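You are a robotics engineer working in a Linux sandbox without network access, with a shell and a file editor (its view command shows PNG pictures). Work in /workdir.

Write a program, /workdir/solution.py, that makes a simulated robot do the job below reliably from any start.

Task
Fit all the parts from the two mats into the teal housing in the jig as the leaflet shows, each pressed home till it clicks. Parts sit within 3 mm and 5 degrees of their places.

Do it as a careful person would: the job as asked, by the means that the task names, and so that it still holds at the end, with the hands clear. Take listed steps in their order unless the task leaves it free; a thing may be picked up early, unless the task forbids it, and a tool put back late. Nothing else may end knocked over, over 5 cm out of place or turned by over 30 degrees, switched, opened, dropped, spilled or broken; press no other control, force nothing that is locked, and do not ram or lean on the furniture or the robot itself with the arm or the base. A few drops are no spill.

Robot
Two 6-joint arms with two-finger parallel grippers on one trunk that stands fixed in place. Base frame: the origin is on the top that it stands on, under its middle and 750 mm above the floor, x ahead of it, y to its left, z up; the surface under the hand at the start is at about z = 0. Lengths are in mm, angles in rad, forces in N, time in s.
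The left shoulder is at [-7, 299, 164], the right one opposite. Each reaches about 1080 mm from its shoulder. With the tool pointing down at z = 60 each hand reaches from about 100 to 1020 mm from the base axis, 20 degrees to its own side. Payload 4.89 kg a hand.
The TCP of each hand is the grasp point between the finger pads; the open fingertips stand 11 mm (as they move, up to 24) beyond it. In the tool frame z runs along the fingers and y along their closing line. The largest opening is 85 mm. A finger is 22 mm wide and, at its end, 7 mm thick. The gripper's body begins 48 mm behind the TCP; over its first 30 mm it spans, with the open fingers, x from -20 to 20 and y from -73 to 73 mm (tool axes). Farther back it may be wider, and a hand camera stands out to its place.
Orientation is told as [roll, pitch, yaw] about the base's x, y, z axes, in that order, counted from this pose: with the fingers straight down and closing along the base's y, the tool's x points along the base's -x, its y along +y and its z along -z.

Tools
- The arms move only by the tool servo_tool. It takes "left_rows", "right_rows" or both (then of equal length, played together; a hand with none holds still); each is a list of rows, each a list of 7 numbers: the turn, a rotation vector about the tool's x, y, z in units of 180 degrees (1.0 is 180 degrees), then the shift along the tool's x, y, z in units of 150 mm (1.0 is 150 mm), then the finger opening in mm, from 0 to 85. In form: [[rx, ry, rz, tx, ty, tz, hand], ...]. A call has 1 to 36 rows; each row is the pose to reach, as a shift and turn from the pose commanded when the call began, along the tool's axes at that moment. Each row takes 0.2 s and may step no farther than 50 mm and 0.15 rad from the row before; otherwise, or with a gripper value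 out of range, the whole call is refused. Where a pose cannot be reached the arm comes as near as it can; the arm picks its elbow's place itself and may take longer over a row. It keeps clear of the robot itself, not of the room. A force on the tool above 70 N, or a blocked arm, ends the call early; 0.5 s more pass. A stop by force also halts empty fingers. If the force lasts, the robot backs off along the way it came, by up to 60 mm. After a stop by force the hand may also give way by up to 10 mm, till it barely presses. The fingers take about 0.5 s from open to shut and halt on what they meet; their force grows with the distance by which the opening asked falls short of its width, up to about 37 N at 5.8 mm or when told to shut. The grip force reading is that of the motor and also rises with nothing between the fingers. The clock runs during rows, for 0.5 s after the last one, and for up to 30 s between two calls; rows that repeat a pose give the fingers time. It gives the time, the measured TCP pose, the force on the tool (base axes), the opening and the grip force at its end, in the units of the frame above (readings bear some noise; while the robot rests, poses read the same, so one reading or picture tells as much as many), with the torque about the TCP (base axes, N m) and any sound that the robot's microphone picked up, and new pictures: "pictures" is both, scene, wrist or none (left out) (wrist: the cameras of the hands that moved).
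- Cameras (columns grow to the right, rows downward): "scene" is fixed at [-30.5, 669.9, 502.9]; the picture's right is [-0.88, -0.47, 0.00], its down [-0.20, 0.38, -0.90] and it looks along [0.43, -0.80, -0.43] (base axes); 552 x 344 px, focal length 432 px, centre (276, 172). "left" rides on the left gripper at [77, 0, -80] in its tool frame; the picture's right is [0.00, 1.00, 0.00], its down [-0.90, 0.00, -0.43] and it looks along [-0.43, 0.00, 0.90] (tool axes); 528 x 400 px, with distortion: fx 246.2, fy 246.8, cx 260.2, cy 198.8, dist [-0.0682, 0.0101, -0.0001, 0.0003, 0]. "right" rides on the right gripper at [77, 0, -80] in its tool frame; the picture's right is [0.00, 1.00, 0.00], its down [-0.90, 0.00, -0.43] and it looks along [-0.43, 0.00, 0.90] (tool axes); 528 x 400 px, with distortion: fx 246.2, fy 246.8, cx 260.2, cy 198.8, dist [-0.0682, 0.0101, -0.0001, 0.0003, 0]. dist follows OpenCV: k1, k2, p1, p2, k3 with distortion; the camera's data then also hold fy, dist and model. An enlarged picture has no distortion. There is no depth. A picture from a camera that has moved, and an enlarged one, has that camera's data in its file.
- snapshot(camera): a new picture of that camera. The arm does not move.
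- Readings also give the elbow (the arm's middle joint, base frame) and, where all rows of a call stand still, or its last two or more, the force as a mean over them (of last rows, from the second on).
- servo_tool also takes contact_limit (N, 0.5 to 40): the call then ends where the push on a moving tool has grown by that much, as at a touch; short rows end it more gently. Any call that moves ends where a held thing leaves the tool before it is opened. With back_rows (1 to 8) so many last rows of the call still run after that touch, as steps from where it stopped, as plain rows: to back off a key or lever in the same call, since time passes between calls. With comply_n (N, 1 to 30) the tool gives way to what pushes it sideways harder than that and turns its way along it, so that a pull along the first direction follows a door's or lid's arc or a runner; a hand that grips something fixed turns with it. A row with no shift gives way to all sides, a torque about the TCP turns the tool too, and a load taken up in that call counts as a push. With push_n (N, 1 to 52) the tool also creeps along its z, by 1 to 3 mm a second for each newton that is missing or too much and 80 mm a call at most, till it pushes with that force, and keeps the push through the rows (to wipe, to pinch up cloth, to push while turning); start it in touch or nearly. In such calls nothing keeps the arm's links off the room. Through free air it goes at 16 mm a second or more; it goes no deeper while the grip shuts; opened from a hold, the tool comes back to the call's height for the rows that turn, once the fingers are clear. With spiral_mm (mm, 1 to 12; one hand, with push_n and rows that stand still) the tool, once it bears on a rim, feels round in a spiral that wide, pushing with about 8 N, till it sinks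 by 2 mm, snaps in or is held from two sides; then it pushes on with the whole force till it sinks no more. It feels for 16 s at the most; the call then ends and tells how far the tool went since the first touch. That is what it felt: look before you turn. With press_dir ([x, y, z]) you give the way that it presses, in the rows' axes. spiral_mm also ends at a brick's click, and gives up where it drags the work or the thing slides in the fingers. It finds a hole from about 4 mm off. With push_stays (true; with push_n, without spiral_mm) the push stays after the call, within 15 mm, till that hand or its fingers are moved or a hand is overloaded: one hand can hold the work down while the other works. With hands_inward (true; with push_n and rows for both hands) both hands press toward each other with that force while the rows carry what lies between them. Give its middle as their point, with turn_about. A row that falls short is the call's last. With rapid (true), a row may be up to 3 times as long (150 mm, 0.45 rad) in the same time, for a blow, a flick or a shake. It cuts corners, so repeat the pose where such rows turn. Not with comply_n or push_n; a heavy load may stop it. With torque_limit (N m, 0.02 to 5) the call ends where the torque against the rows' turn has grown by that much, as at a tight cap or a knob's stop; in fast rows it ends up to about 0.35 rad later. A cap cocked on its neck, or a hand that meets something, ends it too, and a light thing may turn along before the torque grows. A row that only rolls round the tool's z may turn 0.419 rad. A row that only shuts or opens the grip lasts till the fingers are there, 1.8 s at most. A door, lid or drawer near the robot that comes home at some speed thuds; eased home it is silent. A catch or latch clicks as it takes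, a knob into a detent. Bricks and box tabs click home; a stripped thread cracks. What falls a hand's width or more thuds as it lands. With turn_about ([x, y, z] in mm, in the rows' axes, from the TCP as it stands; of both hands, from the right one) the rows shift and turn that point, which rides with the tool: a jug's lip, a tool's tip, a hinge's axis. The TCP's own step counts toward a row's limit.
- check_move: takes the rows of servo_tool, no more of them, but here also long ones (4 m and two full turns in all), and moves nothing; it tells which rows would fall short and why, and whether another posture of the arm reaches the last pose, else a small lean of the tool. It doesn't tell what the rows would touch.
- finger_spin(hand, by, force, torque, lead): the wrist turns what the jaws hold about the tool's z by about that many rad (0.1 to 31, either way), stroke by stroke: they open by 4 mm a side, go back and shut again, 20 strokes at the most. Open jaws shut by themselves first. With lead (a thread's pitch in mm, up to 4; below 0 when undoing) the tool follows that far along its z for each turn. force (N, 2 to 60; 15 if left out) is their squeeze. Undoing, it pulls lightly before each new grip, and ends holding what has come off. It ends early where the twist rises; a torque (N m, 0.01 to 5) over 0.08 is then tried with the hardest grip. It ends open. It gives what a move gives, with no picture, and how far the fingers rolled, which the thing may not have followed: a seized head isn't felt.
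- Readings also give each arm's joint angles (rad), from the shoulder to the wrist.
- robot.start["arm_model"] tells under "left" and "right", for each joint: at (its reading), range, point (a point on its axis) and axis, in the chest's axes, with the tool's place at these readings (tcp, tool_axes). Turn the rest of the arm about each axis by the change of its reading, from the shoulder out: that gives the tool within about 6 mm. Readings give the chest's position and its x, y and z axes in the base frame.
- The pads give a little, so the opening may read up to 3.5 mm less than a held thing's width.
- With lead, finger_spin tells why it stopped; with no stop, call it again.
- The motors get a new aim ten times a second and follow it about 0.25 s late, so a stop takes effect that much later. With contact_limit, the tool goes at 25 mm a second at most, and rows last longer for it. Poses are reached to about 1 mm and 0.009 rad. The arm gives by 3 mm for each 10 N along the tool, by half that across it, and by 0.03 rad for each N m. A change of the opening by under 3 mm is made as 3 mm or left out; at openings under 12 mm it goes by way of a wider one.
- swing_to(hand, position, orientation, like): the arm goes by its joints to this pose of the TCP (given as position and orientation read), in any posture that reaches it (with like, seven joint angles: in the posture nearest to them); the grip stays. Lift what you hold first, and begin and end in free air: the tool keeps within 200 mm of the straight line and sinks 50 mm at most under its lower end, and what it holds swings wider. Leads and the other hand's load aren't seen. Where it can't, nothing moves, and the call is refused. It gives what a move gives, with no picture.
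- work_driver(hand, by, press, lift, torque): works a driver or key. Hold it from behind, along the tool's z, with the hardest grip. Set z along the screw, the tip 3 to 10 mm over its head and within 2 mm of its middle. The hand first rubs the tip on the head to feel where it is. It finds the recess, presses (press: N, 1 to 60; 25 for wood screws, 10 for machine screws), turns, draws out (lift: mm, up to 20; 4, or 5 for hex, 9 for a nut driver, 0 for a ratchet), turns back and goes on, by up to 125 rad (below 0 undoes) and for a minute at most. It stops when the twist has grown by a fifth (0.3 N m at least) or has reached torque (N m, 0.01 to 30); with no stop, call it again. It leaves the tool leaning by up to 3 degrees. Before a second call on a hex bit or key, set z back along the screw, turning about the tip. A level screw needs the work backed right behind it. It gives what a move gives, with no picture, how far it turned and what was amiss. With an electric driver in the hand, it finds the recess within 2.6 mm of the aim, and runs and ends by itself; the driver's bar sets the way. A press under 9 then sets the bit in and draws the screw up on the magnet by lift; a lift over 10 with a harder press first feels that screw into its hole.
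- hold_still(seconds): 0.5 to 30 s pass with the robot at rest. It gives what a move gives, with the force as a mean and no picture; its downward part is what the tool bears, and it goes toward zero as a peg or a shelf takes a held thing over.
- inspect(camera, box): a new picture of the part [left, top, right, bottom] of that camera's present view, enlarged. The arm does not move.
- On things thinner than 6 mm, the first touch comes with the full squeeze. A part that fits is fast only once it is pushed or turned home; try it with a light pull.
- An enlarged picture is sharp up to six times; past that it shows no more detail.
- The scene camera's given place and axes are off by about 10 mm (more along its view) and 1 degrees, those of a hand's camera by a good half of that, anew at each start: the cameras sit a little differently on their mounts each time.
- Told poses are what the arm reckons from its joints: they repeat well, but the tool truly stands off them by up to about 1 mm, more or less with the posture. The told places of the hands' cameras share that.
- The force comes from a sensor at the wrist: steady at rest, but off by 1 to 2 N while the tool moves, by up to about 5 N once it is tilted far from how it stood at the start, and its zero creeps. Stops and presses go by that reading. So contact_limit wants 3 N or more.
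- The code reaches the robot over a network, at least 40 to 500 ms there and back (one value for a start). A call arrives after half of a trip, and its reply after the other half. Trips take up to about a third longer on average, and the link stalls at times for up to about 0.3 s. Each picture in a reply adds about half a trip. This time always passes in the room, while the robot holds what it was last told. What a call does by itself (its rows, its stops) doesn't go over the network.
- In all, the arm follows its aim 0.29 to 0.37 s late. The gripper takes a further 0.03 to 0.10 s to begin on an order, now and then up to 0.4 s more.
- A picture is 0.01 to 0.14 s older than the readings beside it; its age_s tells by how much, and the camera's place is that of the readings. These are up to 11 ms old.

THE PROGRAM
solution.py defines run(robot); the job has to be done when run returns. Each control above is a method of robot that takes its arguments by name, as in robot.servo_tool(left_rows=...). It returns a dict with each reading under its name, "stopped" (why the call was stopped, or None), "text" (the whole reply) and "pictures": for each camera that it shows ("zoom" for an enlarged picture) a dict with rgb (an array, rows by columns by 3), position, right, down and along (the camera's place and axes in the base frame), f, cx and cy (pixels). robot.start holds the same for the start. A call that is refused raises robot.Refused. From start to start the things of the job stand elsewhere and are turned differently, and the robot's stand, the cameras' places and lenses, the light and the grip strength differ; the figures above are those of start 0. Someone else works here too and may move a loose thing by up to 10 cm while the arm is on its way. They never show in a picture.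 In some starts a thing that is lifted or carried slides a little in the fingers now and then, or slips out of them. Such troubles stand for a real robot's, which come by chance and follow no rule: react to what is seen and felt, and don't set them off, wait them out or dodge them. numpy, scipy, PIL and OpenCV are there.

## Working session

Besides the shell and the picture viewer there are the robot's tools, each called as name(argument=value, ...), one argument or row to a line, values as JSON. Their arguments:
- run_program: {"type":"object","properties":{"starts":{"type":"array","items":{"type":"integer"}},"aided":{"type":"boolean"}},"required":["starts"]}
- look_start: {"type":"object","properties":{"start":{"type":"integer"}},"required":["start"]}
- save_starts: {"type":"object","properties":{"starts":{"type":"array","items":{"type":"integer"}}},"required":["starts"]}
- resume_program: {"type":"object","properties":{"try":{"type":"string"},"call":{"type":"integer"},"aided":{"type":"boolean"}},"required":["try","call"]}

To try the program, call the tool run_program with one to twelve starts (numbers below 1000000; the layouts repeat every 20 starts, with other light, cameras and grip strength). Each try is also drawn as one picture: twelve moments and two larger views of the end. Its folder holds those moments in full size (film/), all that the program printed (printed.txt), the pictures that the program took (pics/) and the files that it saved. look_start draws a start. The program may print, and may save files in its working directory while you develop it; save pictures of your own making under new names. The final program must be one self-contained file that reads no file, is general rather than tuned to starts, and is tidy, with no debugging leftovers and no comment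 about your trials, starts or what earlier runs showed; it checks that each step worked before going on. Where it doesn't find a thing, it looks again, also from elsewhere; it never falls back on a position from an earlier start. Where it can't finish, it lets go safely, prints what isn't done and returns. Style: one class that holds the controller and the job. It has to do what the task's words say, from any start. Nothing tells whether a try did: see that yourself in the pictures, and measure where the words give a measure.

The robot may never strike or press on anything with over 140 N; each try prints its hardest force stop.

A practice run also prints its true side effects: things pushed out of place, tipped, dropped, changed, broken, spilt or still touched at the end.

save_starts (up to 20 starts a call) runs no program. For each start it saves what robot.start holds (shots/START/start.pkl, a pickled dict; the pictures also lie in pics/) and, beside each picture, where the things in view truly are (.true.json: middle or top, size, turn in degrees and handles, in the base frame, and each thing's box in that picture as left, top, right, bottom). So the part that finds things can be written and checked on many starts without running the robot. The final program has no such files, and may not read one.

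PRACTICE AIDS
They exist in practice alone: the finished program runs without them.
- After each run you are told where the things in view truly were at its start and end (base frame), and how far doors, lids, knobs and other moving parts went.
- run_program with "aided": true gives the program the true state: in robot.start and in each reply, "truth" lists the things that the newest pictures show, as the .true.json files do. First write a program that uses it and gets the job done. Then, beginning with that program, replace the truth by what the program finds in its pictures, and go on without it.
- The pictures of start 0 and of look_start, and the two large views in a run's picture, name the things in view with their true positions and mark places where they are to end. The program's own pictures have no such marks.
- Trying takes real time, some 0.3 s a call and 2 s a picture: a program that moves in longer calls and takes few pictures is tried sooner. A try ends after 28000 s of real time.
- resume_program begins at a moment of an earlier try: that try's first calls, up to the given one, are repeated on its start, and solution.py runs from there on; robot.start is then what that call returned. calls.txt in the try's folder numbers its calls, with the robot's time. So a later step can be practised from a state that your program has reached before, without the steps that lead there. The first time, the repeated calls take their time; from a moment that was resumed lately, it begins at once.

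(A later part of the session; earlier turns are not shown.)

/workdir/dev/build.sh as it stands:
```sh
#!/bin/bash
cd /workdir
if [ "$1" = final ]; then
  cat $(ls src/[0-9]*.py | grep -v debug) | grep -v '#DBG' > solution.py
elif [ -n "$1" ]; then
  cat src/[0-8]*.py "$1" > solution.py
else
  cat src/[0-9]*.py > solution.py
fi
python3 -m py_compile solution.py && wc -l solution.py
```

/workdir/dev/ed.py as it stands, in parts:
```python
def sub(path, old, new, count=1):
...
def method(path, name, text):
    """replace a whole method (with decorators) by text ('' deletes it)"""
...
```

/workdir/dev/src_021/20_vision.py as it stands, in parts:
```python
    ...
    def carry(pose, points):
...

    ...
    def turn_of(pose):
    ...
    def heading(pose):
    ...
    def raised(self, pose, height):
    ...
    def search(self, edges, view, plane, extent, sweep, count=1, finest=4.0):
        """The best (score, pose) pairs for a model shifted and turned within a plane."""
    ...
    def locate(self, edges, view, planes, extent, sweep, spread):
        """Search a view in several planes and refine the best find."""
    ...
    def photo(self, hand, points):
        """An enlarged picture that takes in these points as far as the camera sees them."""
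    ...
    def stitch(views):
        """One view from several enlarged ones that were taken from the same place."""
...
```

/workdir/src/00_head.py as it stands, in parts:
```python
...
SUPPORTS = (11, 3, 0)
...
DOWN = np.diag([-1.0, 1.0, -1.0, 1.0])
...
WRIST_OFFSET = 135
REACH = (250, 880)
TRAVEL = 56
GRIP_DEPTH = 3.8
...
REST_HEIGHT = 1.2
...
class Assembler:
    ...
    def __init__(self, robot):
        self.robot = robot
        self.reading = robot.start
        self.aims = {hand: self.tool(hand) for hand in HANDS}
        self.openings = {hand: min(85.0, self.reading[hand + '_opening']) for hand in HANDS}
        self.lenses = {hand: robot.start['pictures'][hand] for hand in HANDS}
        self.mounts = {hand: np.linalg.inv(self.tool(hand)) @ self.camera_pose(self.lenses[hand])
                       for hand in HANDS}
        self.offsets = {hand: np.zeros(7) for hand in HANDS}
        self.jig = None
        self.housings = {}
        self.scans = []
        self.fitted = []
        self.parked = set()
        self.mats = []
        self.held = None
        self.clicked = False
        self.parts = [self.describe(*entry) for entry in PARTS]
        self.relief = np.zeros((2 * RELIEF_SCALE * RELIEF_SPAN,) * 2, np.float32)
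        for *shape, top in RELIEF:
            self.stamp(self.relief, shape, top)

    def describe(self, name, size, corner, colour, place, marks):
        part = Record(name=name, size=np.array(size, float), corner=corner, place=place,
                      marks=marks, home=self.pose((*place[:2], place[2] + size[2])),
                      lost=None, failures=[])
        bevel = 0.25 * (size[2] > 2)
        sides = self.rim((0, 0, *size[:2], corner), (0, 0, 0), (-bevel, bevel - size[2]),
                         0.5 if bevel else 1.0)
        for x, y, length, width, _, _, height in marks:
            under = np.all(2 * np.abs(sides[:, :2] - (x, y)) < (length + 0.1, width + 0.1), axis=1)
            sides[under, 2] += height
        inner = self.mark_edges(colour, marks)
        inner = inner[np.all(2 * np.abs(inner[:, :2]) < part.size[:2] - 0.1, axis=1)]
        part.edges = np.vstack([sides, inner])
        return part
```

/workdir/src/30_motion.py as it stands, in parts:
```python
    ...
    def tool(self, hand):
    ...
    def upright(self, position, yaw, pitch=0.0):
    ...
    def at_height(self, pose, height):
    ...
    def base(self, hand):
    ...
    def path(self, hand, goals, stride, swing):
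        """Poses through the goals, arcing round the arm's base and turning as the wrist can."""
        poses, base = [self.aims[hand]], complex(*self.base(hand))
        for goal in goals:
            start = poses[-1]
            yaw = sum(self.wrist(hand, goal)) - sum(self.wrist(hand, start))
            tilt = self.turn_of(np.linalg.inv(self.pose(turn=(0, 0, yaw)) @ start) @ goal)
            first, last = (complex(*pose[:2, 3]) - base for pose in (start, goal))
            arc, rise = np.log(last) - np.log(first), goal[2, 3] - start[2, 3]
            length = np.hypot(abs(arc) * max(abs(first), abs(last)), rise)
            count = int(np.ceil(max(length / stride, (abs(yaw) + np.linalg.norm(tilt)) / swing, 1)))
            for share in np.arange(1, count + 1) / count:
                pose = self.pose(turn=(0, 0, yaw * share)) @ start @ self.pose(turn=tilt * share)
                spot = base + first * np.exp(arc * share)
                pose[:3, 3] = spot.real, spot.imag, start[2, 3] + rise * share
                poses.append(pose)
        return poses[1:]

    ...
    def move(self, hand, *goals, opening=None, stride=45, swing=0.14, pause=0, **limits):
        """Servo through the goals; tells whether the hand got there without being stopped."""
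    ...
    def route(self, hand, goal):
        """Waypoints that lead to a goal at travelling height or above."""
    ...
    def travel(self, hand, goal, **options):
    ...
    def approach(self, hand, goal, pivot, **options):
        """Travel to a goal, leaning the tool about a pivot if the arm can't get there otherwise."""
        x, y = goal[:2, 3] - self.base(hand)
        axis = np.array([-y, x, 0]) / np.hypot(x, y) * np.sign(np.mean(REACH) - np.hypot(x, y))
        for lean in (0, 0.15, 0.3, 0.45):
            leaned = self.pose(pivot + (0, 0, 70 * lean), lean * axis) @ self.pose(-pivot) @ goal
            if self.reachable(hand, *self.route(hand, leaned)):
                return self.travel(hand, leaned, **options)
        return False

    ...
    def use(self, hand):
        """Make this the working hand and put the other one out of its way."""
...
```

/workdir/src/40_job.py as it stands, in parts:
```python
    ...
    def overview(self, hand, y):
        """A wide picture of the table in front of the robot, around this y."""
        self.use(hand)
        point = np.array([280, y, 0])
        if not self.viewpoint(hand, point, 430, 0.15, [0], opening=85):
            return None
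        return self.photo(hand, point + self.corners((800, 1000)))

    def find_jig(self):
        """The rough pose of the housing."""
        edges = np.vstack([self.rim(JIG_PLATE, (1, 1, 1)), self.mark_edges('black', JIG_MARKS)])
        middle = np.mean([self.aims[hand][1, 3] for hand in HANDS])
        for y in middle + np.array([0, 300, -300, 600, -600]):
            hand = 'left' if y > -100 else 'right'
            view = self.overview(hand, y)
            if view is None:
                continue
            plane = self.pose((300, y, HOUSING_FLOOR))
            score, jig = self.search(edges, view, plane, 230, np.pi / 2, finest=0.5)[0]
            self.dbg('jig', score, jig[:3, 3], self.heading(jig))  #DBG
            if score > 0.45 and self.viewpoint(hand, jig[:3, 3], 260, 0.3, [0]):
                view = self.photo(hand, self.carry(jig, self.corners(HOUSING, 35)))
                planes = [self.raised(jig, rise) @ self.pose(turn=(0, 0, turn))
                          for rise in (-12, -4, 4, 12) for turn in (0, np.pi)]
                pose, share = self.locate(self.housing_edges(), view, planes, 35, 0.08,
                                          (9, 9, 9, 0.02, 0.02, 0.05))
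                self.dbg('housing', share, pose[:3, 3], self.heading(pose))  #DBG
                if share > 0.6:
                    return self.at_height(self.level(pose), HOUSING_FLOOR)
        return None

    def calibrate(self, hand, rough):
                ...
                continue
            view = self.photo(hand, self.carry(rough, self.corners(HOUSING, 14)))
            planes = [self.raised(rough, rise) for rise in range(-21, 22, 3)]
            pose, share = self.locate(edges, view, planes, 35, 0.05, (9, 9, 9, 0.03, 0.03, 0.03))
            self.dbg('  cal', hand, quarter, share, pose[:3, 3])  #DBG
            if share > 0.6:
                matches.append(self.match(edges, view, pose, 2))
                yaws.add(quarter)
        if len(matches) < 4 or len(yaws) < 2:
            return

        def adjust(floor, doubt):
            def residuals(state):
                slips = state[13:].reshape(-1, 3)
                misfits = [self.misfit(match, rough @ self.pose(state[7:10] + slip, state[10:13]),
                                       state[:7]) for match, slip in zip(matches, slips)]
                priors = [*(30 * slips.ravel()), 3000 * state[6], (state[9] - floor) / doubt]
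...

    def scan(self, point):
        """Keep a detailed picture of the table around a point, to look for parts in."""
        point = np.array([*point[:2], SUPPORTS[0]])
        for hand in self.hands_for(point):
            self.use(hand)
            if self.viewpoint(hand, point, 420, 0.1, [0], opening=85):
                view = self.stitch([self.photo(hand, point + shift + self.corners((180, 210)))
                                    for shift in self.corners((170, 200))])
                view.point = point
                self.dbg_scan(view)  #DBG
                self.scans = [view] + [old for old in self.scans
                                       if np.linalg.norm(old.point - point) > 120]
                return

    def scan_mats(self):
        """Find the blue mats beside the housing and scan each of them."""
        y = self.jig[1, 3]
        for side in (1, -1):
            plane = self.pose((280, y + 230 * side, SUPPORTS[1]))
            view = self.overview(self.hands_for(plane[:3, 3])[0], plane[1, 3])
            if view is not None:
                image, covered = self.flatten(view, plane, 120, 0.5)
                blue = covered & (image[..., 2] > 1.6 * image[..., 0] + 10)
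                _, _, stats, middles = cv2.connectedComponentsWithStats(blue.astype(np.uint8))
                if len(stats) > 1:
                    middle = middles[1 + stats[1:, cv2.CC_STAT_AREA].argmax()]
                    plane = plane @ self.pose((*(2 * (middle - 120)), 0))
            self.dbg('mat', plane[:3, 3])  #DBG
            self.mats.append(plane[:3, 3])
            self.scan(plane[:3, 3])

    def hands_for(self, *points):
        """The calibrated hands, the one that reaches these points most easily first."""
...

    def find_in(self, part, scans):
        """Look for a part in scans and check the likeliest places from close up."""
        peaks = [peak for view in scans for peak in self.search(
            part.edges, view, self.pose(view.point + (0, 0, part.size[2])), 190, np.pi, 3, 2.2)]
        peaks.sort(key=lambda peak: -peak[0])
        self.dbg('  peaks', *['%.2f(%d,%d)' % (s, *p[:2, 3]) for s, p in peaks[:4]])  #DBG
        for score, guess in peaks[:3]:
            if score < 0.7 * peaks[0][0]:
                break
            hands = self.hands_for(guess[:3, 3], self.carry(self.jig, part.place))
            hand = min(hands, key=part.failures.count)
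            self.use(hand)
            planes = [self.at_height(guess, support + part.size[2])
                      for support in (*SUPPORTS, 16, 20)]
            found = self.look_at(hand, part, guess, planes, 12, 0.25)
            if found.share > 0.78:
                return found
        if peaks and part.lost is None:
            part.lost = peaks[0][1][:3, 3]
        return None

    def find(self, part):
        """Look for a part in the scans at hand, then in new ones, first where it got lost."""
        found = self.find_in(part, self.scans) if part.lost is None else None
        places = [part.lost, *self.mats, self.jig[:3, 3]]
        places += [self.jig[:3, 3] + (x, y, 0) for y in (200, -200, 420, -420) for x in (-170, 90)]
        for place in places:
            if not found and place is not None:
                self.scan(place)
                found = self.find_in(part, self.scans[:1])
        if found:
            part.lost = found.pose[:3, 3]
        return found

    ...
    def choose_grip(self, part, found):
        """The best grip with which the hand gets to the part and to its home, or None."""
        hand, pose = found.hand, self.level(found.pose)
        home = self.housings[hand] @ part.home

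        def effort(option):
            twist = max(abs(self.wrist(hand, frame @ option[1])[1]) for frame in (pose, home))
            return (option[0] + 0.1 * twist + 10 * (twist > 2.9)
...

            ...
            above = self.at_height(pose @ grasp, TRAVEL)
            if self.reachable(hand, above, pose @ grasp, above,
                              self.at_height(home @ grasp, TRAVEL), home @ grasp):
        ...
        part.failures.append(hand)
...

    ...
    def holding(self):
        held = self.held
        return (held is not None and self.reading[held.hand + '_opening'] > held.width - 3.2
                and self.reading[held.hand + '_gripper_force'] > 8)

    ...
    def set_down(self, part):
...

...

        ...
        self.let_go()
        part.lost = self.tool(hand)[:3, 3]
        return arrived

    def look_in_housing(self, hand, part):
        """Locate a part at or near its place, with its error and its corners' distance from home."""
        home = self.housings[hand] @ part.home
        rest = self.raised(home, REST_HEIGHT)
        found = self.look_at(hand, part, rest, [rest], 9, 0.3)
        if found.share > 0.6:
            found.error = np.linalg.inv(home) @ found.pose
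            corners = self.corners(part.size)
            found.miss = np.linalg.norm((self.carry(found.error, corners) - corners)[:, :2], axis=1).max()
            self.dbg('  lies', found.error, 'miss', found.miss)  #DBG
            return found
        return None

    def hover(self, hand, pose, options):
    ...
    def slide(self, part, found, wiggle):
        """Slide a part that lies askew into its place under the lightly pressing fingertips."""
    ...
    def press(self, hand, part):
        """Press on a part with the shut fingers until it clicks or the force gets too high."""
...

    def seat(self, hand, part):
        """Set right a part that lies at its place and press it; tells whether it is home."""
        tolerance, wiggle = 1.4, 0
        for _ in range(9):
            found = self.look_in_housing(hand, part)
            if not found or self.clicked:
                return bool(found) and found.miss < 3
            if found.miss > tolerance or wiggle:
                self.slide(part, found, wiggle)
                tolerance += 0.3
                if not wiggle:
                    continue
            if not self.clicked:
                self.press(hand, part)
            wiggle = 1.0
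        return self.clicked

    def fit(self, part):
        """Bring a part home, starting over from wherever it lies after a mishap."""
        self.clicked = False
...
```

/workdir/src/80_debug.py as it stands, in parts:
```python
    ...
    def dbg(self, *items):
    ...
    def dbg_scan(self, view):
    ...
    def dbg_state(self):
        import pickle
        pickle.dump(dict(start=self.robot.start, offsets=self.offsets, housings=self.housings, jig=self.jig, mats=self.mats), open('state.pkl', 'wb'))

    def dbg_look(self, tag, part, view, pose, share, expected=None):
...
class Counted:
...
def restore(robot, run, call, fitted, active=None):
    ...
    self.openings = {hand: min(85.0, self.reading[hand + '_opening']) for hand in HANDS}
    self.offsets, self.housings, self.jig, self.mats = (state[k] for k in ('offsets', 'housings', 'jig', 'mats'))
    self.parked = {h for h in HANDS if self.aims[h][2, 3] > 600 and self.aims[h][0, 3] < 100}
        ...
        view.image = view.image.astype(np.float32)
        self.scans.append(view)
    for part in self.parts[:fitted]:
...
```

View /workdir/dev/a.png

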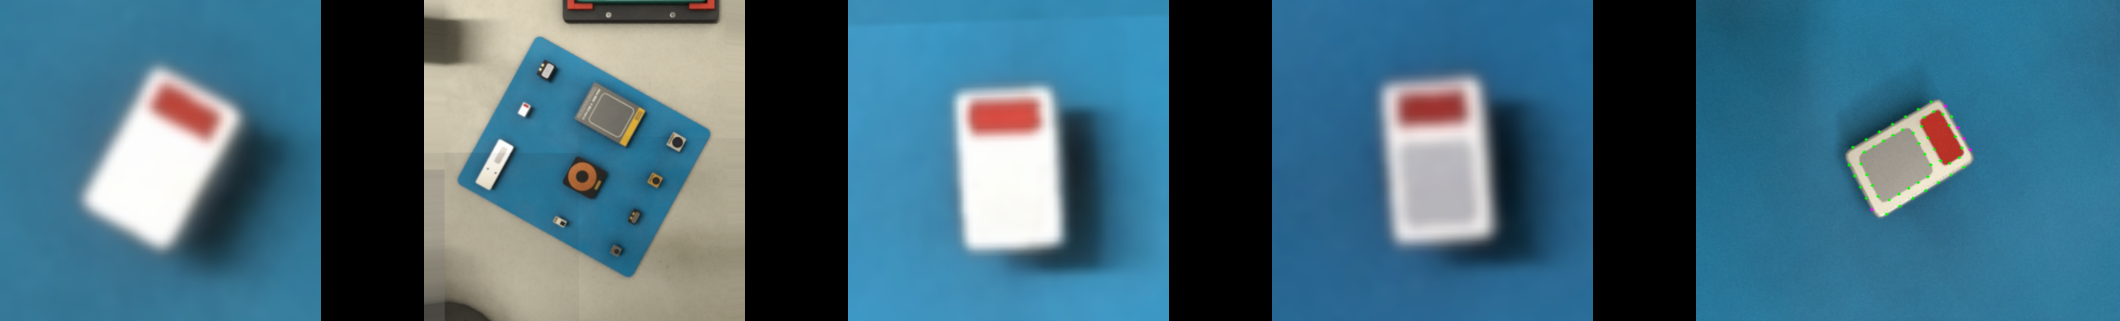

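```bash
cd /workdir; awk '/^==/{print} /grasp|inhand|grip|lower/{print} /lies/{if(n++<1||0)print} /release/{n=0} /press/{print}' /tmp/l15.txt | sed -n '/== buzzer/,$p' | grep -v '^ press.*:2[6-9] c\|^ press.*:3[0-9] c' | cut -c1-120 | head -80
```

```text
== buzzer 780.50 c511
 grasp [-0. -2.34 20.84] deg[-6.7 6.7 89.8] 10.00
 grip 10.00 14.60 [0.3, 0.6, 0.5]
 inhand #132 c530 0.80 [-0.32 -0.61 -0.24] deg[-0.9 0.7 0.3]
 lower 5.08 None
 lies [0.72 -0.03 0.76] deg[-0.8 0.8 -1.6] miss 0.96
 press 2.6:-0 1.2:0 1.2:0 1.2:0 1.2:0 1.2:0 1.2:0 1.2:0 1.2:0 1.2:0 1.2:0 1.2:0 1.2:0 1.2:0 c557
 press 2.4:0 1.2:2 1.2:2 1.2:2 1.2:2 1.2:2 1.2:2 1.2:2 1.2:2 1.2:2 1.2:2 1.2:2 1.2:2 1.2:2 c585
 press 1.9:-0 1.4:2 1.4:2 1.4:2 1.4:2 1.4:2 1.4:2 1.4:2 1.4:2 1.4:2 1.4:2 1.4:2 1.4:2 1.4:2 c614
 press 1.6:-0 1.1:1 1.1:3 1.1:3 1.1:3 1.1:3 1.1:3 1.0:3 1.0:3 1.0:3 1.0:3 1.0:3 1.0:3 1.0:2 c641
 press 1.6:0 1.1:2 1.1:3 1.1:3 1.1:4 1.1:4 1.1:3 1.1:4 1.1:3 1.1:4 1.1:3 1.1:3 1.1:3 1.1:3 c669
 press 1.7:-0 1.8:-0 1.8:0 1.8:-0 1.8:-0 1.8:-0 1.8:-0 1.8:-0 1.8:-0 1.8:-0 1.8:-0 1.8:-0 1.8:-0 1.8:0 c697
 press 2.3:-0 1.2:2 1.2:3 1.2:2 1.2:2 1.2:2 1.2:2 1.2:3 1.2:2 1.2:3 1.2:3 1.2:2 1.2:2 1.2:2 c724
 press 1.8:1 1.2:2 1.1:3 1.1:3 1.1:3 1.1:3 1.1:3 1.1:3 1.1:3 1.1:3 1.1:4 1.1:3 1.1:4 1.1:3 c751
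 press 2.0:0 1.1:1 1.1:1 1.1:1 1.1:1 1.1:1 1.1:1 1.1:1 1.1:1 1.1:1 1.1:1 1.1:1 1.1:1 1.1:1 c779
 grasp [0. 5.04 20.44] deg[-20.2 20.2 88.3] 10.00
 grip 15.60 30.30 [1.6, 1.4, 0.3]
 inhand #148 c803 0.98 [-0.25 -0.68 0.04] deg[-1.3 -0.1 0.2]
 lower 1.90 stopped in row 5 (left hand): the force on the tool changed by as much as was asked; the commanded pose now 
 lies [3.13 0.16 2.15] deg[-0.2 -0.4 2.2] miss 3.45
 press 2.4:0 2.0:3 2.0:3 2.0:3 2.0:3 2.0:3 2.0:3 2.0:3 2.0:3 2.0:3 2.0:3 2.0:3 2.0:3 2.0:3 c842
 press 2.3:2 2.1:4 1.9:6 1.8:9 1.8:9 1.5:9 1.5:9 1.5:9 1.5:9 1.5:9 1.5:9 1.5:9 1.5:9 1.5:9 c873
 press 2.5:1 2.1:4 2.1:4 2.1:4 2.1:4 2.0:3 2.0:3 2.0:3 2.0:3 2.0:3 2.0:3 2.0:3 2.0:3 2.0:3 c902
 press 2.5:-0 2.1:1 2.1:1 2.1:1 2.1:1 2.1:1 2.1:1 2.1:1 2.1:2 2.1:2 2.1:2 2.1:1 2.1:2 2.1:1 c931
 press 2.6:-0 1.9:2 1.7:5 1.7:5 1.7:5 1.7:5 1.7:5 1.7:5 1.7:5 1.7:5 1.7:5 1.7:5 1.7:5 1.7:5 c960
 press 2.4:0 1.9:3 1.9:3 1.9:3 1.9:3 1.9:3 1.9:3 1.9:3 1.9:3 1.9:3 1.9:3 1.9:3 1.9:3 1.9:3 c989
 press 2.4:0 2.2:2 2.1:3 2.1:3 2.1:3 2.1:3 2.1:3 2.1:3 2.1:3 2.1:3 2.1:3 2.1:3 2.1:3 2.1:3 c1019
 press 1.9:2 1.7:7 1.5:10 1.4:13 1.5:19 1.4:22 -0.0:26snap c1044
== loudspeaker 1585.30 c1045
 grasp [-0. -2.35 20.83] deg[-6.7 6.7 89.8] 16.00
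 grip 16.10 11.70 [-0.5, 0.8, 1.0]
 inhand #160 c1091 0.79 [-0.27 -0.63 0.07] deg[0.8 2.6 -0.5]
 lower 9.39 None
 lies [0.47 -0.48 2.44] deg[-0.3 -1.9 0.5] miss 0.79
 press 2.1:1 1.8:3 1.4:6 1.2:10 0.2:13snap c1131
== aerial 1701.10 c1135
 grasp [-2.33 0. 20.91] deg[0. 8.6 0. ] 12.50
 grip 12.40 11.20 [0.2, 1.0, 0.4]
 inhand #165 c1182 0.80 [-0.05 -0.44 2.08] deg[27.7 0.8 0.1]
 lower 10.88 None
 lies [0.36 1.92 2.56] deg[1.6 2. 4.8] miss 3.45
 grasp [0. 1.09 20.01] deg[-13.5 13.5 89.3] 33.00
 grasp [0. 1.09 20.01] deg[-13.5 13.5 89.3] 33.00
 grasp [0. 1.09 20.01] deg[-13.5 13.5 89.3] 33.00
== side key 2370.80 c1646
 grasp [0. 2.5 19.8] deg[6.7 -6.7 89.8] 34.00
 grip 34.00 12.20 [-0.6, 1.8, 0.6]
 inhand #223 c1666 0.70 [-0.56 -1.43 0.03] deg[2.3 3.8 0.1]
 lower 6.54 stopped in row 5 (left hand): the force on the tool changed by as much as was asked; the commanded pose now 
 lies [-0.13 0.05 4.84] deg[-0.5 -1.6 0.1] miss 0.16
 press 2.2:4 1.9:7 1.7:10 0.8:10snap c1923
== shield can 2866.70 c1924
 grasp [0. 0. 20.3] deg[0. 0. 0.] 12.00
 grip 12.00 13.80 [-0.8, 0.9, -0.1]
 inhand #235 c1937 0.73 [0.31 0.43 -0.01] deg[1.5 0.2 0.2]
 lower 1.90 None
 lies [-0.34 0.21 0.75] deg[0.9 0.8 0.3] miss 0.45
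 press 1.5:-0 1.0:1 0.7:5 0.6:8 -0.3:11snap c1963
== card reader 2945.40 c1967
 grasp [-2. 0. 20.18] deg[0. 0. 0.] 17.00
 grip 17.20 12.10 [-0.7, 1.6, -0.5]
 inhand #240 c1982 0.73 [0.55 0.15 0.29] deg[8.3 0.1 -0. ]
 lower 7.23 None
 lies [0.33 0.7 0.82] deg[0.7 -1.3 0.1] miss 0.79
 press 1.9:-2 1.0:-1 -0.2:2snap c1999
== battery 3013.70 c2003
 grasp [-0. -4. 11.12] deg[0. 0. 90.] 73.00
 grip 72.80 11.50 [-0.8, 1.2, 0.4]
 inhand #245 c2017 0.91 [-0.55 -0.82 -0.75] deg[-0. -0.3 0.3]
 lower 2.66 None
 lies [0.3 0.38 0.9 ] deg[-0. -0.4 0.1] miss 0.54
 press 2.8:-0 1.1:1 1.0:6 0.9:9 0.8:14 -0.3:14snap c2032
== charging coil 3067.80 c2036
 grasp [0. 0. 17.81] deg[0. 0. 90.] 44.00
 grip 43.90 11.20 [-0.5, 1.0, -0.1]
 inhand #250 c2049 0.70 [-0.09 -0.8 -0.63] deg[0.4 1.6 1.8]
 lower 3.12 None
 lies [0.74 0.37 0.52] deg[-0. 0.4 -1.8] miss 1.75
 press 2.7:0 1.0:1 0.9:3 0.5:9 -0.5:9snap c2075
== link board 3158.90 c2079
```

```bash
cd /workdir; python3 - <<'EOF'
exec(open('dev/ed.py').read())
M='30_motion.py'; J='40_job.py'; H='00_head.py'
sub(M,"tilt = self.turn_of(np.linalg.inv(self.pose(turn=(0, 0, yaw)) @ start) @ goal)","tilt = self.turn_of(goal @ np.linalg.inv(start @ self.pose(turn=(0, 0, -yaw))))")
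sub(M,"pose = self.pose(turn=(0, 0, yaw * share)) @ start @ self.pose(turn=tilt * share)","pose = self.pose(turn=tilt * share) @ start @ self.pose(turn=(0, 0, -yaw * share))")
method(M,'reachable','''
    def hard_way(self, hand, pose):
        """The level direction in which the arm runs out of reach soonest."""
        outward = np.append(pose[:2, 3] - self.base(hand), 0)
        radius = np.linalg.norm(outward)
        return outward / radius * np.sign(radius - np.mean(REACH))

    def reachable(self, hand, *goals):
        """Whether the arm gets to these poses with room to spare and stays off the leaflet."""
        outline = np.vstack([self.carry(goal, HAND_OUTLINE) for goal in goals])
        if self.jig is not None and (outline @ (1, 0, -0.4)).max() > self.jig[0, 3] + LEAFLET_GAP:
            return False
        harder = [self.pose(10 * self.hard_way(hand, goal) - (0, 0, 12)) @ goal for goal in goals]
        rows = self.rows(hand, self.path(hand, harder, 400, 1.2), self.openings[hand])
        try:
            return 'fall short' not in self.robot.check_move(**rows)['text']
        except self.robot.Refused:
            return False
''')
sub(M,"""        x, y = goal[:2, 3] - self.base(hand)
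        axis = np.array([-y, x, 0]) / np.hypot(x, y) * np.sign(np.mean(REACH) - np.hypot(x, y))
""","""        axis = np.cross(self.hard_way(hand, goal), (0, 0, 1))
""")
method(M,'viewpoint','''
    def viewpoint(self, hand, point, height, pitch=0.0, slant=0.08, yaw=None, **options):
        """Move the camera to about straight above a point; tells whether that could be done."""
        first = self.heading(self.aims[hand] @ DOWN) if yaw is None else yaw
        for yaw in first + np.pi / 4 * np.array([0, 1, -1, 2, -2, 3, -3, 4]):
            camera = self.upright((0, 0, 0), yaw, pitch) @ self.mounts[hand]
            sight = height * np.array([slant * np.cos(yaw), slant * np.sin(yaw), -1])
            goal = self.upright(point - sight - camera[:3, 3], yaw, pitch)
            if self.reachable(hand, *self.route(hand, goal)):
                return self.travel(hand, goal, **options)
        return False
''')
sub(H,"REACH = (250, 880)\n","""REACH = (260, 880)
HAND_OUTLINE = [(x, side * y, z) for side in (1, -1) for x, y, z in (
    (0, 50, 20), (20, 73, -48), (-20, 73, -48), (100, 25, -70), (50, 50, -240), (-50, 50, -240))]
# The leaflet leans back from a line at least this far behind the housing's middle.
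LEAFLET_GAP = 200
""")
sub(H,"        self.scans = []\n","")
sub(J,"430, 0.15, [0], opening=85)","430, 0.15, yaw=0, opening=85)")
sub(J,"260, 0.3, [0])","260, 0.3, yaw=0)")
sub(J,"if len(matches) < 4 or","if len(matches) < 3 or")
method(J,'scan','''
    def scan(self, point):
        """Detailed pictures of the table around a point, to look for parts in; one or none."""
        point = np.array([*point[:2], SUPPORTS[0]])
        for hand in self.hands_for(point):
            self.use(hand)
            if self.viewpoint(hand, point, 420, 0.1, yaw=0, opening=85):
                view = self.stitch([self.photo(hand, point + shift + self.corners((180, 210)))
                                    for shift in self.corners((170, 200))])
                view.point = point
                self.dbg_scan(view)  #DBG
                return [view]
        return []
''')
sub(J,"""            self.mats.append(plane[:3, 3])
            self.scan(plane[:3, 3])
""","""            self.mats += self.scan(plane[:3, 3])
""")
method(J,'look_at','''
    def look_at(self, hand, part, guess, heights, extent, sweep, needed):
        """Locate a part from close above, or on a slant if glare leaves a doubt; else None."""
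        height = max(TRAVEL + 80 - guess[2, 3], 1.6 * np.linalg.norm(part.size[:2]) + 19)
        planes = [self.at_height(guess, top) for top in heights]
        for slant in (0.08, 0.4):
            if not self.viewpoint(hand, guess[:3, 3], height, slant=slant):
                break
            view = self.photo(hand, self.carry(guess, self.corners(part.size, 0.8 * extent)))
            pose, share = self.locate(part.edges, view, planes, extent, sweep,
                                      (3, 3, 0.7, 0.02, 0.02, 0.1))
            self.dbg_look('  look', part, view, pose, share)  #DBG
            if share > needed:
                return Record(hand=hand, pose=pose, view=view)
            if share < needed - 0.25:
                break
        return None
''')
method(J,'find_in','''
    def find_in(self, part, scans):
        """Look for a part in scans and check the likeliest places from close up."""
        peaks = [peak for view in scans for peak in self.search(
            part.edges, view, self.pose(view.point + (0, 0, part.size[2])), 190, np.pi, 5, 2.2)]
        peaks.sort(key=lambda peak: -peak[0])
        self.dbg('  peaks', *['%.2f(%d,%d)' % (s, *p[:2, 3]) for s, p in peaks[:4]])  #DBG
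        for score, guess in peaks[:5]:
            if score < max(0.4, 0.75 * peaks[0][0]):
                break
            if part.last_seen is None:
                part.last_seen = guess[:3, 3]
            hands = self.hands_for(guess[:3, 3], self.carry(self.jig, part.place))
            hand = min(hands, key=part.failures.count)
            self.use(hand)
            heights = np.add((*SUPPORTS, 16, 20), part.size[2])
            found = self.look_at(hand, part, guess, heights, 12, 0.25, 0.78)
            if found:
                part.last_seen = found.pose[:3, 3]
                return found
        return None
''')
method(J,'find','''
    def find(self, part):
        """Look for a part in the mats' scans, then in new ones, first where it was last seen."""
        found = self.find_in(part, self.mats) if part.last_seen is None else None
        middle = self.jig[:3, 3]
        places = [part.last_seen, *(mat.point for mat in self.mats), middle]
        places += [middle + (x, y, 0) for y in (130, -130, 330, -330) for x in (-150, 60)]
        for place in places:
            if not found and place is not None:
                found = self.find_in(part, self.scan(place))
        return found
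''')
sub(H,"lost=None","last_seen=None")
sub(J,"part.lost = self.tool","part.last_seen = self.tool")
method(J,'look_in_housing','''
    def look_in_housing(self, hand, part):
        """Locate a part at or near its place, with its error and its corners' worst miss."""
        home = self.housings[hand] @ part.home
        rest = self.raised(home, REST_HEIGHT)
        found = self.look_at(hand, part, rest, [rest[2, 3]], 9, 0.3, 0.6)
        if found:
            found.error = np.linalg.inv(home) @ found.pose
            corners = self.corners(part.size)
            found.miss = np.hypot(*(self.carry(found.error, corners) - corners).T[:2]).max()
            self.dbg('  lies', found.error, 'miss', found.miss)  #DBG
        return found
''')
method(J,'seat','''
    def seat(self, hand, part):
        """Set right a part that lies at its place and press it; tells whether it is home."""
        tolerance, wiggle = 1.4, 0
        for _ in range(9):
            found = self.look_in_housing(hand, part)
            if not found or self.clicked and found.miss < 3:
                break
            self.clicked = False
            if found.miss > tolerance or wiggle:
                self.slide(part, found, wiggle)
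                tolerance += 0.3
                if not wiggle:
                    continue
            if not self.clicked:
                self.press(hand, part)
            wiggle = 1.0
        return self.clicked
''')
sub(J,"self.reading[held.hand + '_opening'] > held.width - 3.2","abs(self.reading[held.hand + '_opening'] - held.width) < 3.2")
D='80_debug.py'
sub(D,"jig=self.jig, mats=self.mats)","jig=self.jig)")
sub(D,"self.offsets, self.housings, self.jig, self.mats = (state[k] for k in ('offsets', 'housings', 'jig', 'mats'))","self.offsets, self.housings, self.jig = (state[k] for k in ('offsets', 'housings', 'jig'))")
sub(D,"self.scans.append(view)","self.mats.append(view)")
EOF
grep -n "scans" src/*.py | head -20; dev/build.sh; grep -n '^==' runs/023_start7/log.txt | cut -d: -f2 | tr '\n' ';'
```

```text
src/40_job.py:149:    def find_in(self, part, scans):
src/40_job.py:150:        """Look for a part in scans and check the likeliest places from close up."""
src/40_job.py:151:        peaks = [peak for view in scans for peak in self.search(
src/40_job.py:171:        """Look for a part in the mats' scans, then in new ones, first where it was last seen."""
1192 solution.py
== charging board 124.60 c90;== mainboard 171.10 c127;== wide-angle camera 217.50 c164;== main camera 281.50 c205;== earpiece 333.30 c246;== selfie camera 381.40 c283;== headphone socket 426.50 c319;== buzzer 485.70 c362;== loudspeaker 558.30 c410;== aerial 625.20 c452;== side key 686.20 c488;== shield can 729.80 c521;== card reader 776.70 c560;== battery 816.80 c594;== charging coil 872.20 c631;== link board 912.10 c665;== short cover 970.10 c705;== long cover 1038.00 c748;
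```

```bash
cd /workdir; cat > dev/e3.py <<'EOF'

class Dropper(Assembler):
    def set_down(self, part):
        if self.jig[1, 3] < 300 and not getattr(part, 'dropped', False):
            part.dropped = True
            rng = self.__dict__.setdefault('rng', np.random.default_rng(int(abs(self.jig[0, 3]) * 1000)))
            hand, held = self.held.hand, self.held
            goal = self.at_height(self.housings[hand] @ part.home @ held.grasp, TRAVEL)
            self.move(hand, self.at_height(self.aims[hand], TRAVEL))
            poses = self.path(hand, [goal], 25, 0.14)[:36]
            k = int(rng.uniform(0.1, 0.8) * len(poses))
            rows = self.rows(hand, poses[:k + 2], held.width - 4.5)
            for row in rows[hand + '_rows'][k:]:
                row[6] = min(85, held.width + 6)
            self.reading = self.robot.servo_tool(**rows)
            self.aims[hand], self.openings[hand] = self.tool(hand), min(85, held.width + 6)
            self.dbg('  DROP', self.tool(hand)[:3, 3], self.reading.get('heard'), 'c%d' % self.robot.calls)
            self.held = None
            part.last_seen = self.tool(hand)[:3, 3]
            return False
        return super().set_down(part)

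    def find(self, part):
        part.finds = getattr(part, 'finds', 0) + 1
        if self.jig[1, 3] < 300 and part.last_seen is not None:
            return self.find_in(part, self.scan(part.last_seen)) if part.finds < 6 else None
        return super().find(part)


def run(robot):
    Dropper(Counted(robot)).run()
EOF
dev/build.sh dev/e3.py
```

```text
1218 solution.py
```

run_program(
  starts=[15,9,11,12,14,17],
)

```text
start 15: the program ran to its end; ended at 1733 s after 1239 calls; force stops 0; side effects: none; picture: runs/024_start15/film.png
truly, at the start (base frame, mm): main camera middle [294.0, 672.0, 15.0], turned -104.0 degrees; wide-angle camera middle [308.0, 724.0, 14.0], turned -104.0 degrees; earpiece speaker middle [321.0, 774.0, 14.0], turned -104.0 degrees; selfie camera middle [333.0, 821.0, 14.0], turned -104.0 degrees; headphone socket middle [258.0, 842.0, 14.0], turned -104.0 degrees; mainboard middle [342.0, 360.0, 13.0], turned -81.0 degrees; battery pack middle [211.0, 703.0, 14.0], turned -104.0 degrees; side key module middle [261.0, 315.0, 13.0], turned -81.0 degrees; aerial module middle [269.0, 268.0, 13.0], turned -81.0 degrees; buzzer motor middle [130.0, 772.0, 13.0], turned -104.0 degrees; loudspeaker middle [116.0, 718.0, 14.0], turned -104.0 degrees; card reader middle [352.0, 292.0, 12.0], turned -81.0 degrees; shield can middle [360.0, 239.0, 12.0], turned -81.0 degrees; charging coil middle [242.0, 782.0, 12.0], turned -104.0 degrees; link board middle [244.0, 361.0, 12.0], turned -81.0 degrees; short cover plate middle [172.0, 251.0, 12.0], turned -81.0 degrees
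truly, at the end (base frame, mm): main camera middle [375.0, 554.0, 15.0], turned -90.0 degrees; wide-angle camera middle [354.0, 554.0, 15.0], turned -90.0 degrees; earpiece speaker middle [380.0, 531.0, 14.0], turned -89.0 degrees; selfie camera middle [379.0, 514.0, 14.0], turned -92.0 degrees; headphone socket middle [378.0, 501.0, 14.0], turned -90.0 degrees; mainboard middle [354.0, 519.0, 13.0], turned -90.0 degrees; battery pack middle [300.0, 538.0, 14.0], turned -89.0 degrees; aerial module middle [281.0, 502.0, 13.0], turned -90.0 degrees; buzzer motor middle [255.0, 555.0, 14.0], turned -90.0 degrees; loudspeaker middle [239.0, 552.0, 14.0], turned -91.0 degrees; card reader middle [354.0, 531.0, 17.0], turned -89.0 degrees; charging coil middle [302.0, 538.0, 18.0], turned -89.0 degrees; link board middle [301.0, 502.0, 17.0], turned -90.0 degrees; short cover plate middle [378.0, 520.0, 18.0], turned -89.0 degrees; long cover plate middle [239.0, 530.0, 18.0], turned -89.0 degrees
Not fitted: charging board

start 9: the program ran to its end; ended at 2101 s after 1276 calls; force stops 0; side effects: nh top plate is still touched; picture: runs/024_start9/film.png
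truly, at the start (base frame, mm): main camera middle [436.0, 135.0, 15.0], turned -75.0 degrees; wide-angle camera middle [422.0, 187.0, 14.0], turned -75.0 degrees; earpiece speaker middle [409.0, 237.0, 14.0], turned -75.0 degrees; selfie camera middle [396.0, 284.0, 14.0], turned -75.0 degrees; mainboard middle [407.0, -230.0, 13.0], turned -80.0 degrees; battery pack middle [349.0, 121.0, 14.0], turned -75.0 degrees; side key module middle [328.0, -277.0, 13.0], turned -80.0 degrees; aerial module middle [337.0, -324.0, 13.0], turned -80.0 degrees; loudspeaker middle [259.0, 87.0, 14.0], turned -75.0 degrees; charging board middle [220.0, -264.0, 14.0], turned -80.0 degrees; card reader middle [419.0, -297.0, 12.0], turned -80.0 degrees; shield can middle [429.0, -350.0, 12.0], turned -80.0 degrees; charging coil middle [336.0, 205.0, 12.0], turned -75.0 degrees; link board middle [309.0, -232.0, 12.0], turned -80.0 degrees; short cover plate middle [240.0, -344.0, 12.0], turned -80.0 degrees; leaflet middle [614.0, -70.0, 133.0], turned -90.0 degrees
truly, at the end (base frame, mm): main camera middle [416.0, 52.0, 4.0], turned -82.0 degrees; wide-angle camera middle [399.0, 75.0, 7.0], turned -80.0 degrees; earpiece speaker middle [403.0, -42.0, 15.0], turned -91.0 degrees; selfie camera middle [414.0, 84.0, 3.0], turned -146.0 degrees; mainboard middle [354.0, -81.0, 13.0], turned -91.0 degrees; battery pack middle [301.0, -62.0, 14.0], turned -90.0 degrees; aerial module middle [331.0, -243.0, 5.0], turned -93.0 degrees; card reader middle [401.0, -176.0, 1.0], turned -85.0 degrees; shield can middle [442.0, -288.0, 4.0], turned -73.0 degrees; charging coil middle [303.0, -62.0, 18.0], turned -90.0 degrees; link board middle [305.0, -137.0, 1.0], turned 85.0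 degrees; short cover plate middle [-47.0, -561.0, 672.0], turned 102.0 degrees; long cover plate middle [239.0, 94.0, 4.0], turned -82.0 degrees
Not fitted: wide-angle camera, main camera, earpiece, selfie camera, buzzer, loudspeaker, aerial, shield can, card reader, link board, short cover, long cover

start 11: the program ran to its end; ended at 1602 s after 1223 calls; force stops 0; side effects: none; picture: runs/024_start11/film.png
truly, at the start (base frame, mm): mainboard middle [344.0, -153.0, 13.0], turned -99.0 degrees; battery pack middle [318.0, 216.0, 14.0], turned -91.0 degrees; charging board middle [157.0, -124.0, 14.0], turned -99.0 degrees; charging coil middle [329.0, 300.0, 12.0], turned -91.0 degrees; link board middle [252.0, -123.0, 12.0], turned -99.0 degrees; short cover plate middle [150.0, -206.0, 12.0], turned -99.0 degrees; long cover plate middle [224.0, 342.0, 12.0], turned -91.0 degrees; leaflet middle [614.0, 30.0, 133.0], turned -90.0 degrees; scuffed housing middle [473.0, 30.0, 5.0], turned 3.0 degrees; parts mat middle [315.0, 279.0, 6.0], turned -91.0 degrees; teal housing middle [308.0, 30.0, 15.0], turned -90.0 degrees
truly, at the end (base frame, mm): wide-angle camera middle [354.0, 54.0, 15.0], turned -90.0 degrees; headphone socket middle [378.0, 1.0, 14.0], turned -89.0 degrees; mainboard middle [354.0, 19.0, 13.0], turned -90.0 degrees; battery pack middle [314.0, 102.0, 9.0], turned -91.0 degrees; side key module middle [319.0, 3.0, 13.0], turned -90.0 degrees; charging board middle [169.0, -103.0, 11.0], turned -96.0 degrees; shield can middle [354.0, 15.0, 17.0], turned -90.0 degrees; charging coil middle [344.0, 219.0, 12.0], turned -95.0 degrees; link board middle [268.0, -93.0, 3.0], turned 83.0 degrees; short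 cover plate middle [292.0, -101.0, 5.0], turned -89.0 degrees; long cover plate middle [238.0, 274.0, 9.0], turned -89.0 degrees
Not fitted: charging board, main camera, earpiece, selfie camera, card reader, battery, charging coil, link board, short cover, long cover

start 12: the program ran to its end; ended at 2095 s after 1496 calls; force stops 0; side effects: none; picture: runs/024_start12/film.png
truly, at the start (base frame, mm): main camera middle [460.0, 100.0, 15.0], turned -82.0 degrees; wide-angle camera middle [452.0, 153.0, 14.0], turned -82.0 degrees; earpiece speaker middle [444.0, 205.0, 14.0], turned -82.0 degrees; selfie camera middle [438.0, 252.0, 14.0], turned -82.0 degrees; headphone socket middle [360.0, 243.0, 14.0], turned -82.0 degrees; mainboard middle [429.0, -213.0, 13.0], turned -77.0 degrees; battery pack middle [371.0, 97.0, 14.0], turned -82.0 degrees; side key module middle [353.0, -263.0, 13.0], turned -77.0 degrees; aerial module middle [363.0, -310.0, 13.0], turned -77.0 degrees; buzzer motor middle [269.0, 129.0, 13.0], turned -82.0 degrees; loudspeaker middle [277.0, 73.0, 14.0], turned -82.0 degrees; charging board middle [244.0, -255.0, 14.0], turned -77.0 degrees; card reader middle [444.0, -279.0, 12.0], turned -77.0 degrees; shield can middle [456.0, -332.0, 12.0], turned -77.0 degrees; charging coil middle [369.0, 182.0, 12.0], turned -82.0 degrees; link board middle [332.0, -219.0, 12.0], turned -77.0 degrees
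truly, at the end (base frame, mm): main camera middle [375.0, -46.0, 15.0], turned -89.0 degrees; wide-angle camera middle [354.0, -46.0, 15.0], turned -90.0 degrees; earpiece speaker middle [444.0, 186.0, 10.0], turned -81.0 degrees; selfie camera middle [428.0, 47.0, 3.0], turned 99.0 degrees; mainboard middle [354.0, -81.0, 13.0], turned -90.0 degrees; battery pack middle [301.0, -62.0, 14.0], turned -90.0 degrees; side key module middle [352.0, -232.0, 5.0], turned -85.0 degrees; aerial module middle [281.0, -97.0, 13.0], turned -90.0 degrees; buzzer motor middle [270.0, 86.0, 5.0], turned 98.0 degrees; loudspeaker middle [239.0, -47.0, 14.0], turned -90.0 degrees; charging board middle [163.0, -169.0, 3.0], turned -80.0 degrees; card reader middle [444.0, -273.0, 11.0], turned -78.0 degrees; shield can middle [442.0, -251.0, 4.0], turned -82.0 degrees; charging coil middle [303.0, -62.0, 18.0], turned -90.0 degrees; link board middle [315.0, -141.0, 1.0], turned -85.0 degrees; short cover plate middle [378.0, -80.0, 18.0], turned -90.0 degrees
Not fitted: charging board, earpiece, selfie camera, buzzer, side key, shield can, card reader, link board, long cover

start 14: the program ran to its end; ended at 2118 s after 1642 calls; force stops 0; side effects: none; picture: runs/024_start14/film.png
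truly, at the start (base frame, mm): main camera middle [397.0, 174.0, 15.0], turned -102.0 degrees; selfie camera middle [429.0, 325.0, 14.0], turned -102.0 degrees; mainboard middle [429.0, -198.0, 13.0], turned -113.0 degrees; battery pack middle [313.0, 202.0, 14.0], turned -102.0 degrees; side key module middle [337.0, -193.0, 13.0], turned -113.0 degrees; aerial module middle [318.0, -237.0, 13.0], turned -113.0 degrees; loudspeaker middle [217.0, 212.0, 14.0], turned -102.0 degrees; charging board middle [255.0, -122.0, 14.0], turned -113.0 degrees; card reader middle [402.0, -260.0, 12.0], turned -113.0 degrees; shield can middle [381.0, -310.0, 12.0], turned -113.0 degrees; charging coil middle [340.0, 283.0, 12.0], turned -102.0 degrees; link board middle [347.0, -145.0, 12.0], turned -113.0 degrees; short cover plate middle [228.0, -200.0, 12.0], turned -113.0 degrees; long cover plate middle [245.0, 344.0, 12.0], turned -102.0 degrees; parts mat middle [319.0, -220.0, 6.0], turned -113.0 degrees; leaflet middle [614.0, 30.0, 133.0], turned -90.0 degrees
truly, at the end (base frame, mm): selfie camera middle [436.0, 137.0, 3.0], turned -100.0 degrees; loudspeaker middle [218.0, 218.0, 14.0], turned -101.0 degrees; long cover plate middle [244.0, 183.0, 4.0], turned -96.0 degrees
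Not fitted: wide-angle camera, selfie camera, loudspeaker, aerial, side key, link board, short cover, long cover

start 17: the program ran to its end; ended at 3150 s after 2139 calls; force stops 0; side effects: none; picture: runs/024_start17/film.png
truly, at the start (base frame, mm): main camera middle [421.0, 119.0, 15.0], turned -85.0 degrees; wide-angle camera middle [416.0, 173.0, 14.0], turned -85.0 degrees; earpiece speaker middle [411.0, 225.0, 14.0], turned -85.0 degrees; selfie camera middle [407.0, 272.0, 14.0], turned -85.0 degrees; headphone socket middle [329.0, 267.0, 14.0], turned -85.0 degrees; mainboard middle [403.0, -232.0, 13.0], turned -84.0 degrees; battery pack middle [333.0, 121.0, 14.0], turned -85.0 degrees; side key module middle [321.0, -273.0, 13.0], turned -84.0 degrees; aerial module middle [326.0, -321.0, 13.0], turned -84.0 degrees; buzzer motor middle [233.0, 157.0, 13.0], turned -85.0 degrees; loudspeaker middle [238.0, 102.0, 14.0], turned -85.0 degrees; charging board middle [214.0, -252.0, 14.0], turned -84.0 degrees; card reader middle [410.0, -300.0, 12.0], turned -84.0 degrees; shield can middle [415.0, -354.0, 12.0], turned -84.0 degrees; charging coil middle [335.0, 205.0, 12.0], turned -85.0 degrees; link board middle [306.0, -226.0, 12.0], turned -84.0 degrees
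truly, at the end (base frame, mm): 
Not fitted: mainboard, earpiece, headphone socket, side key, shield can, card reader, battery, charging coil, link board, long cover
```

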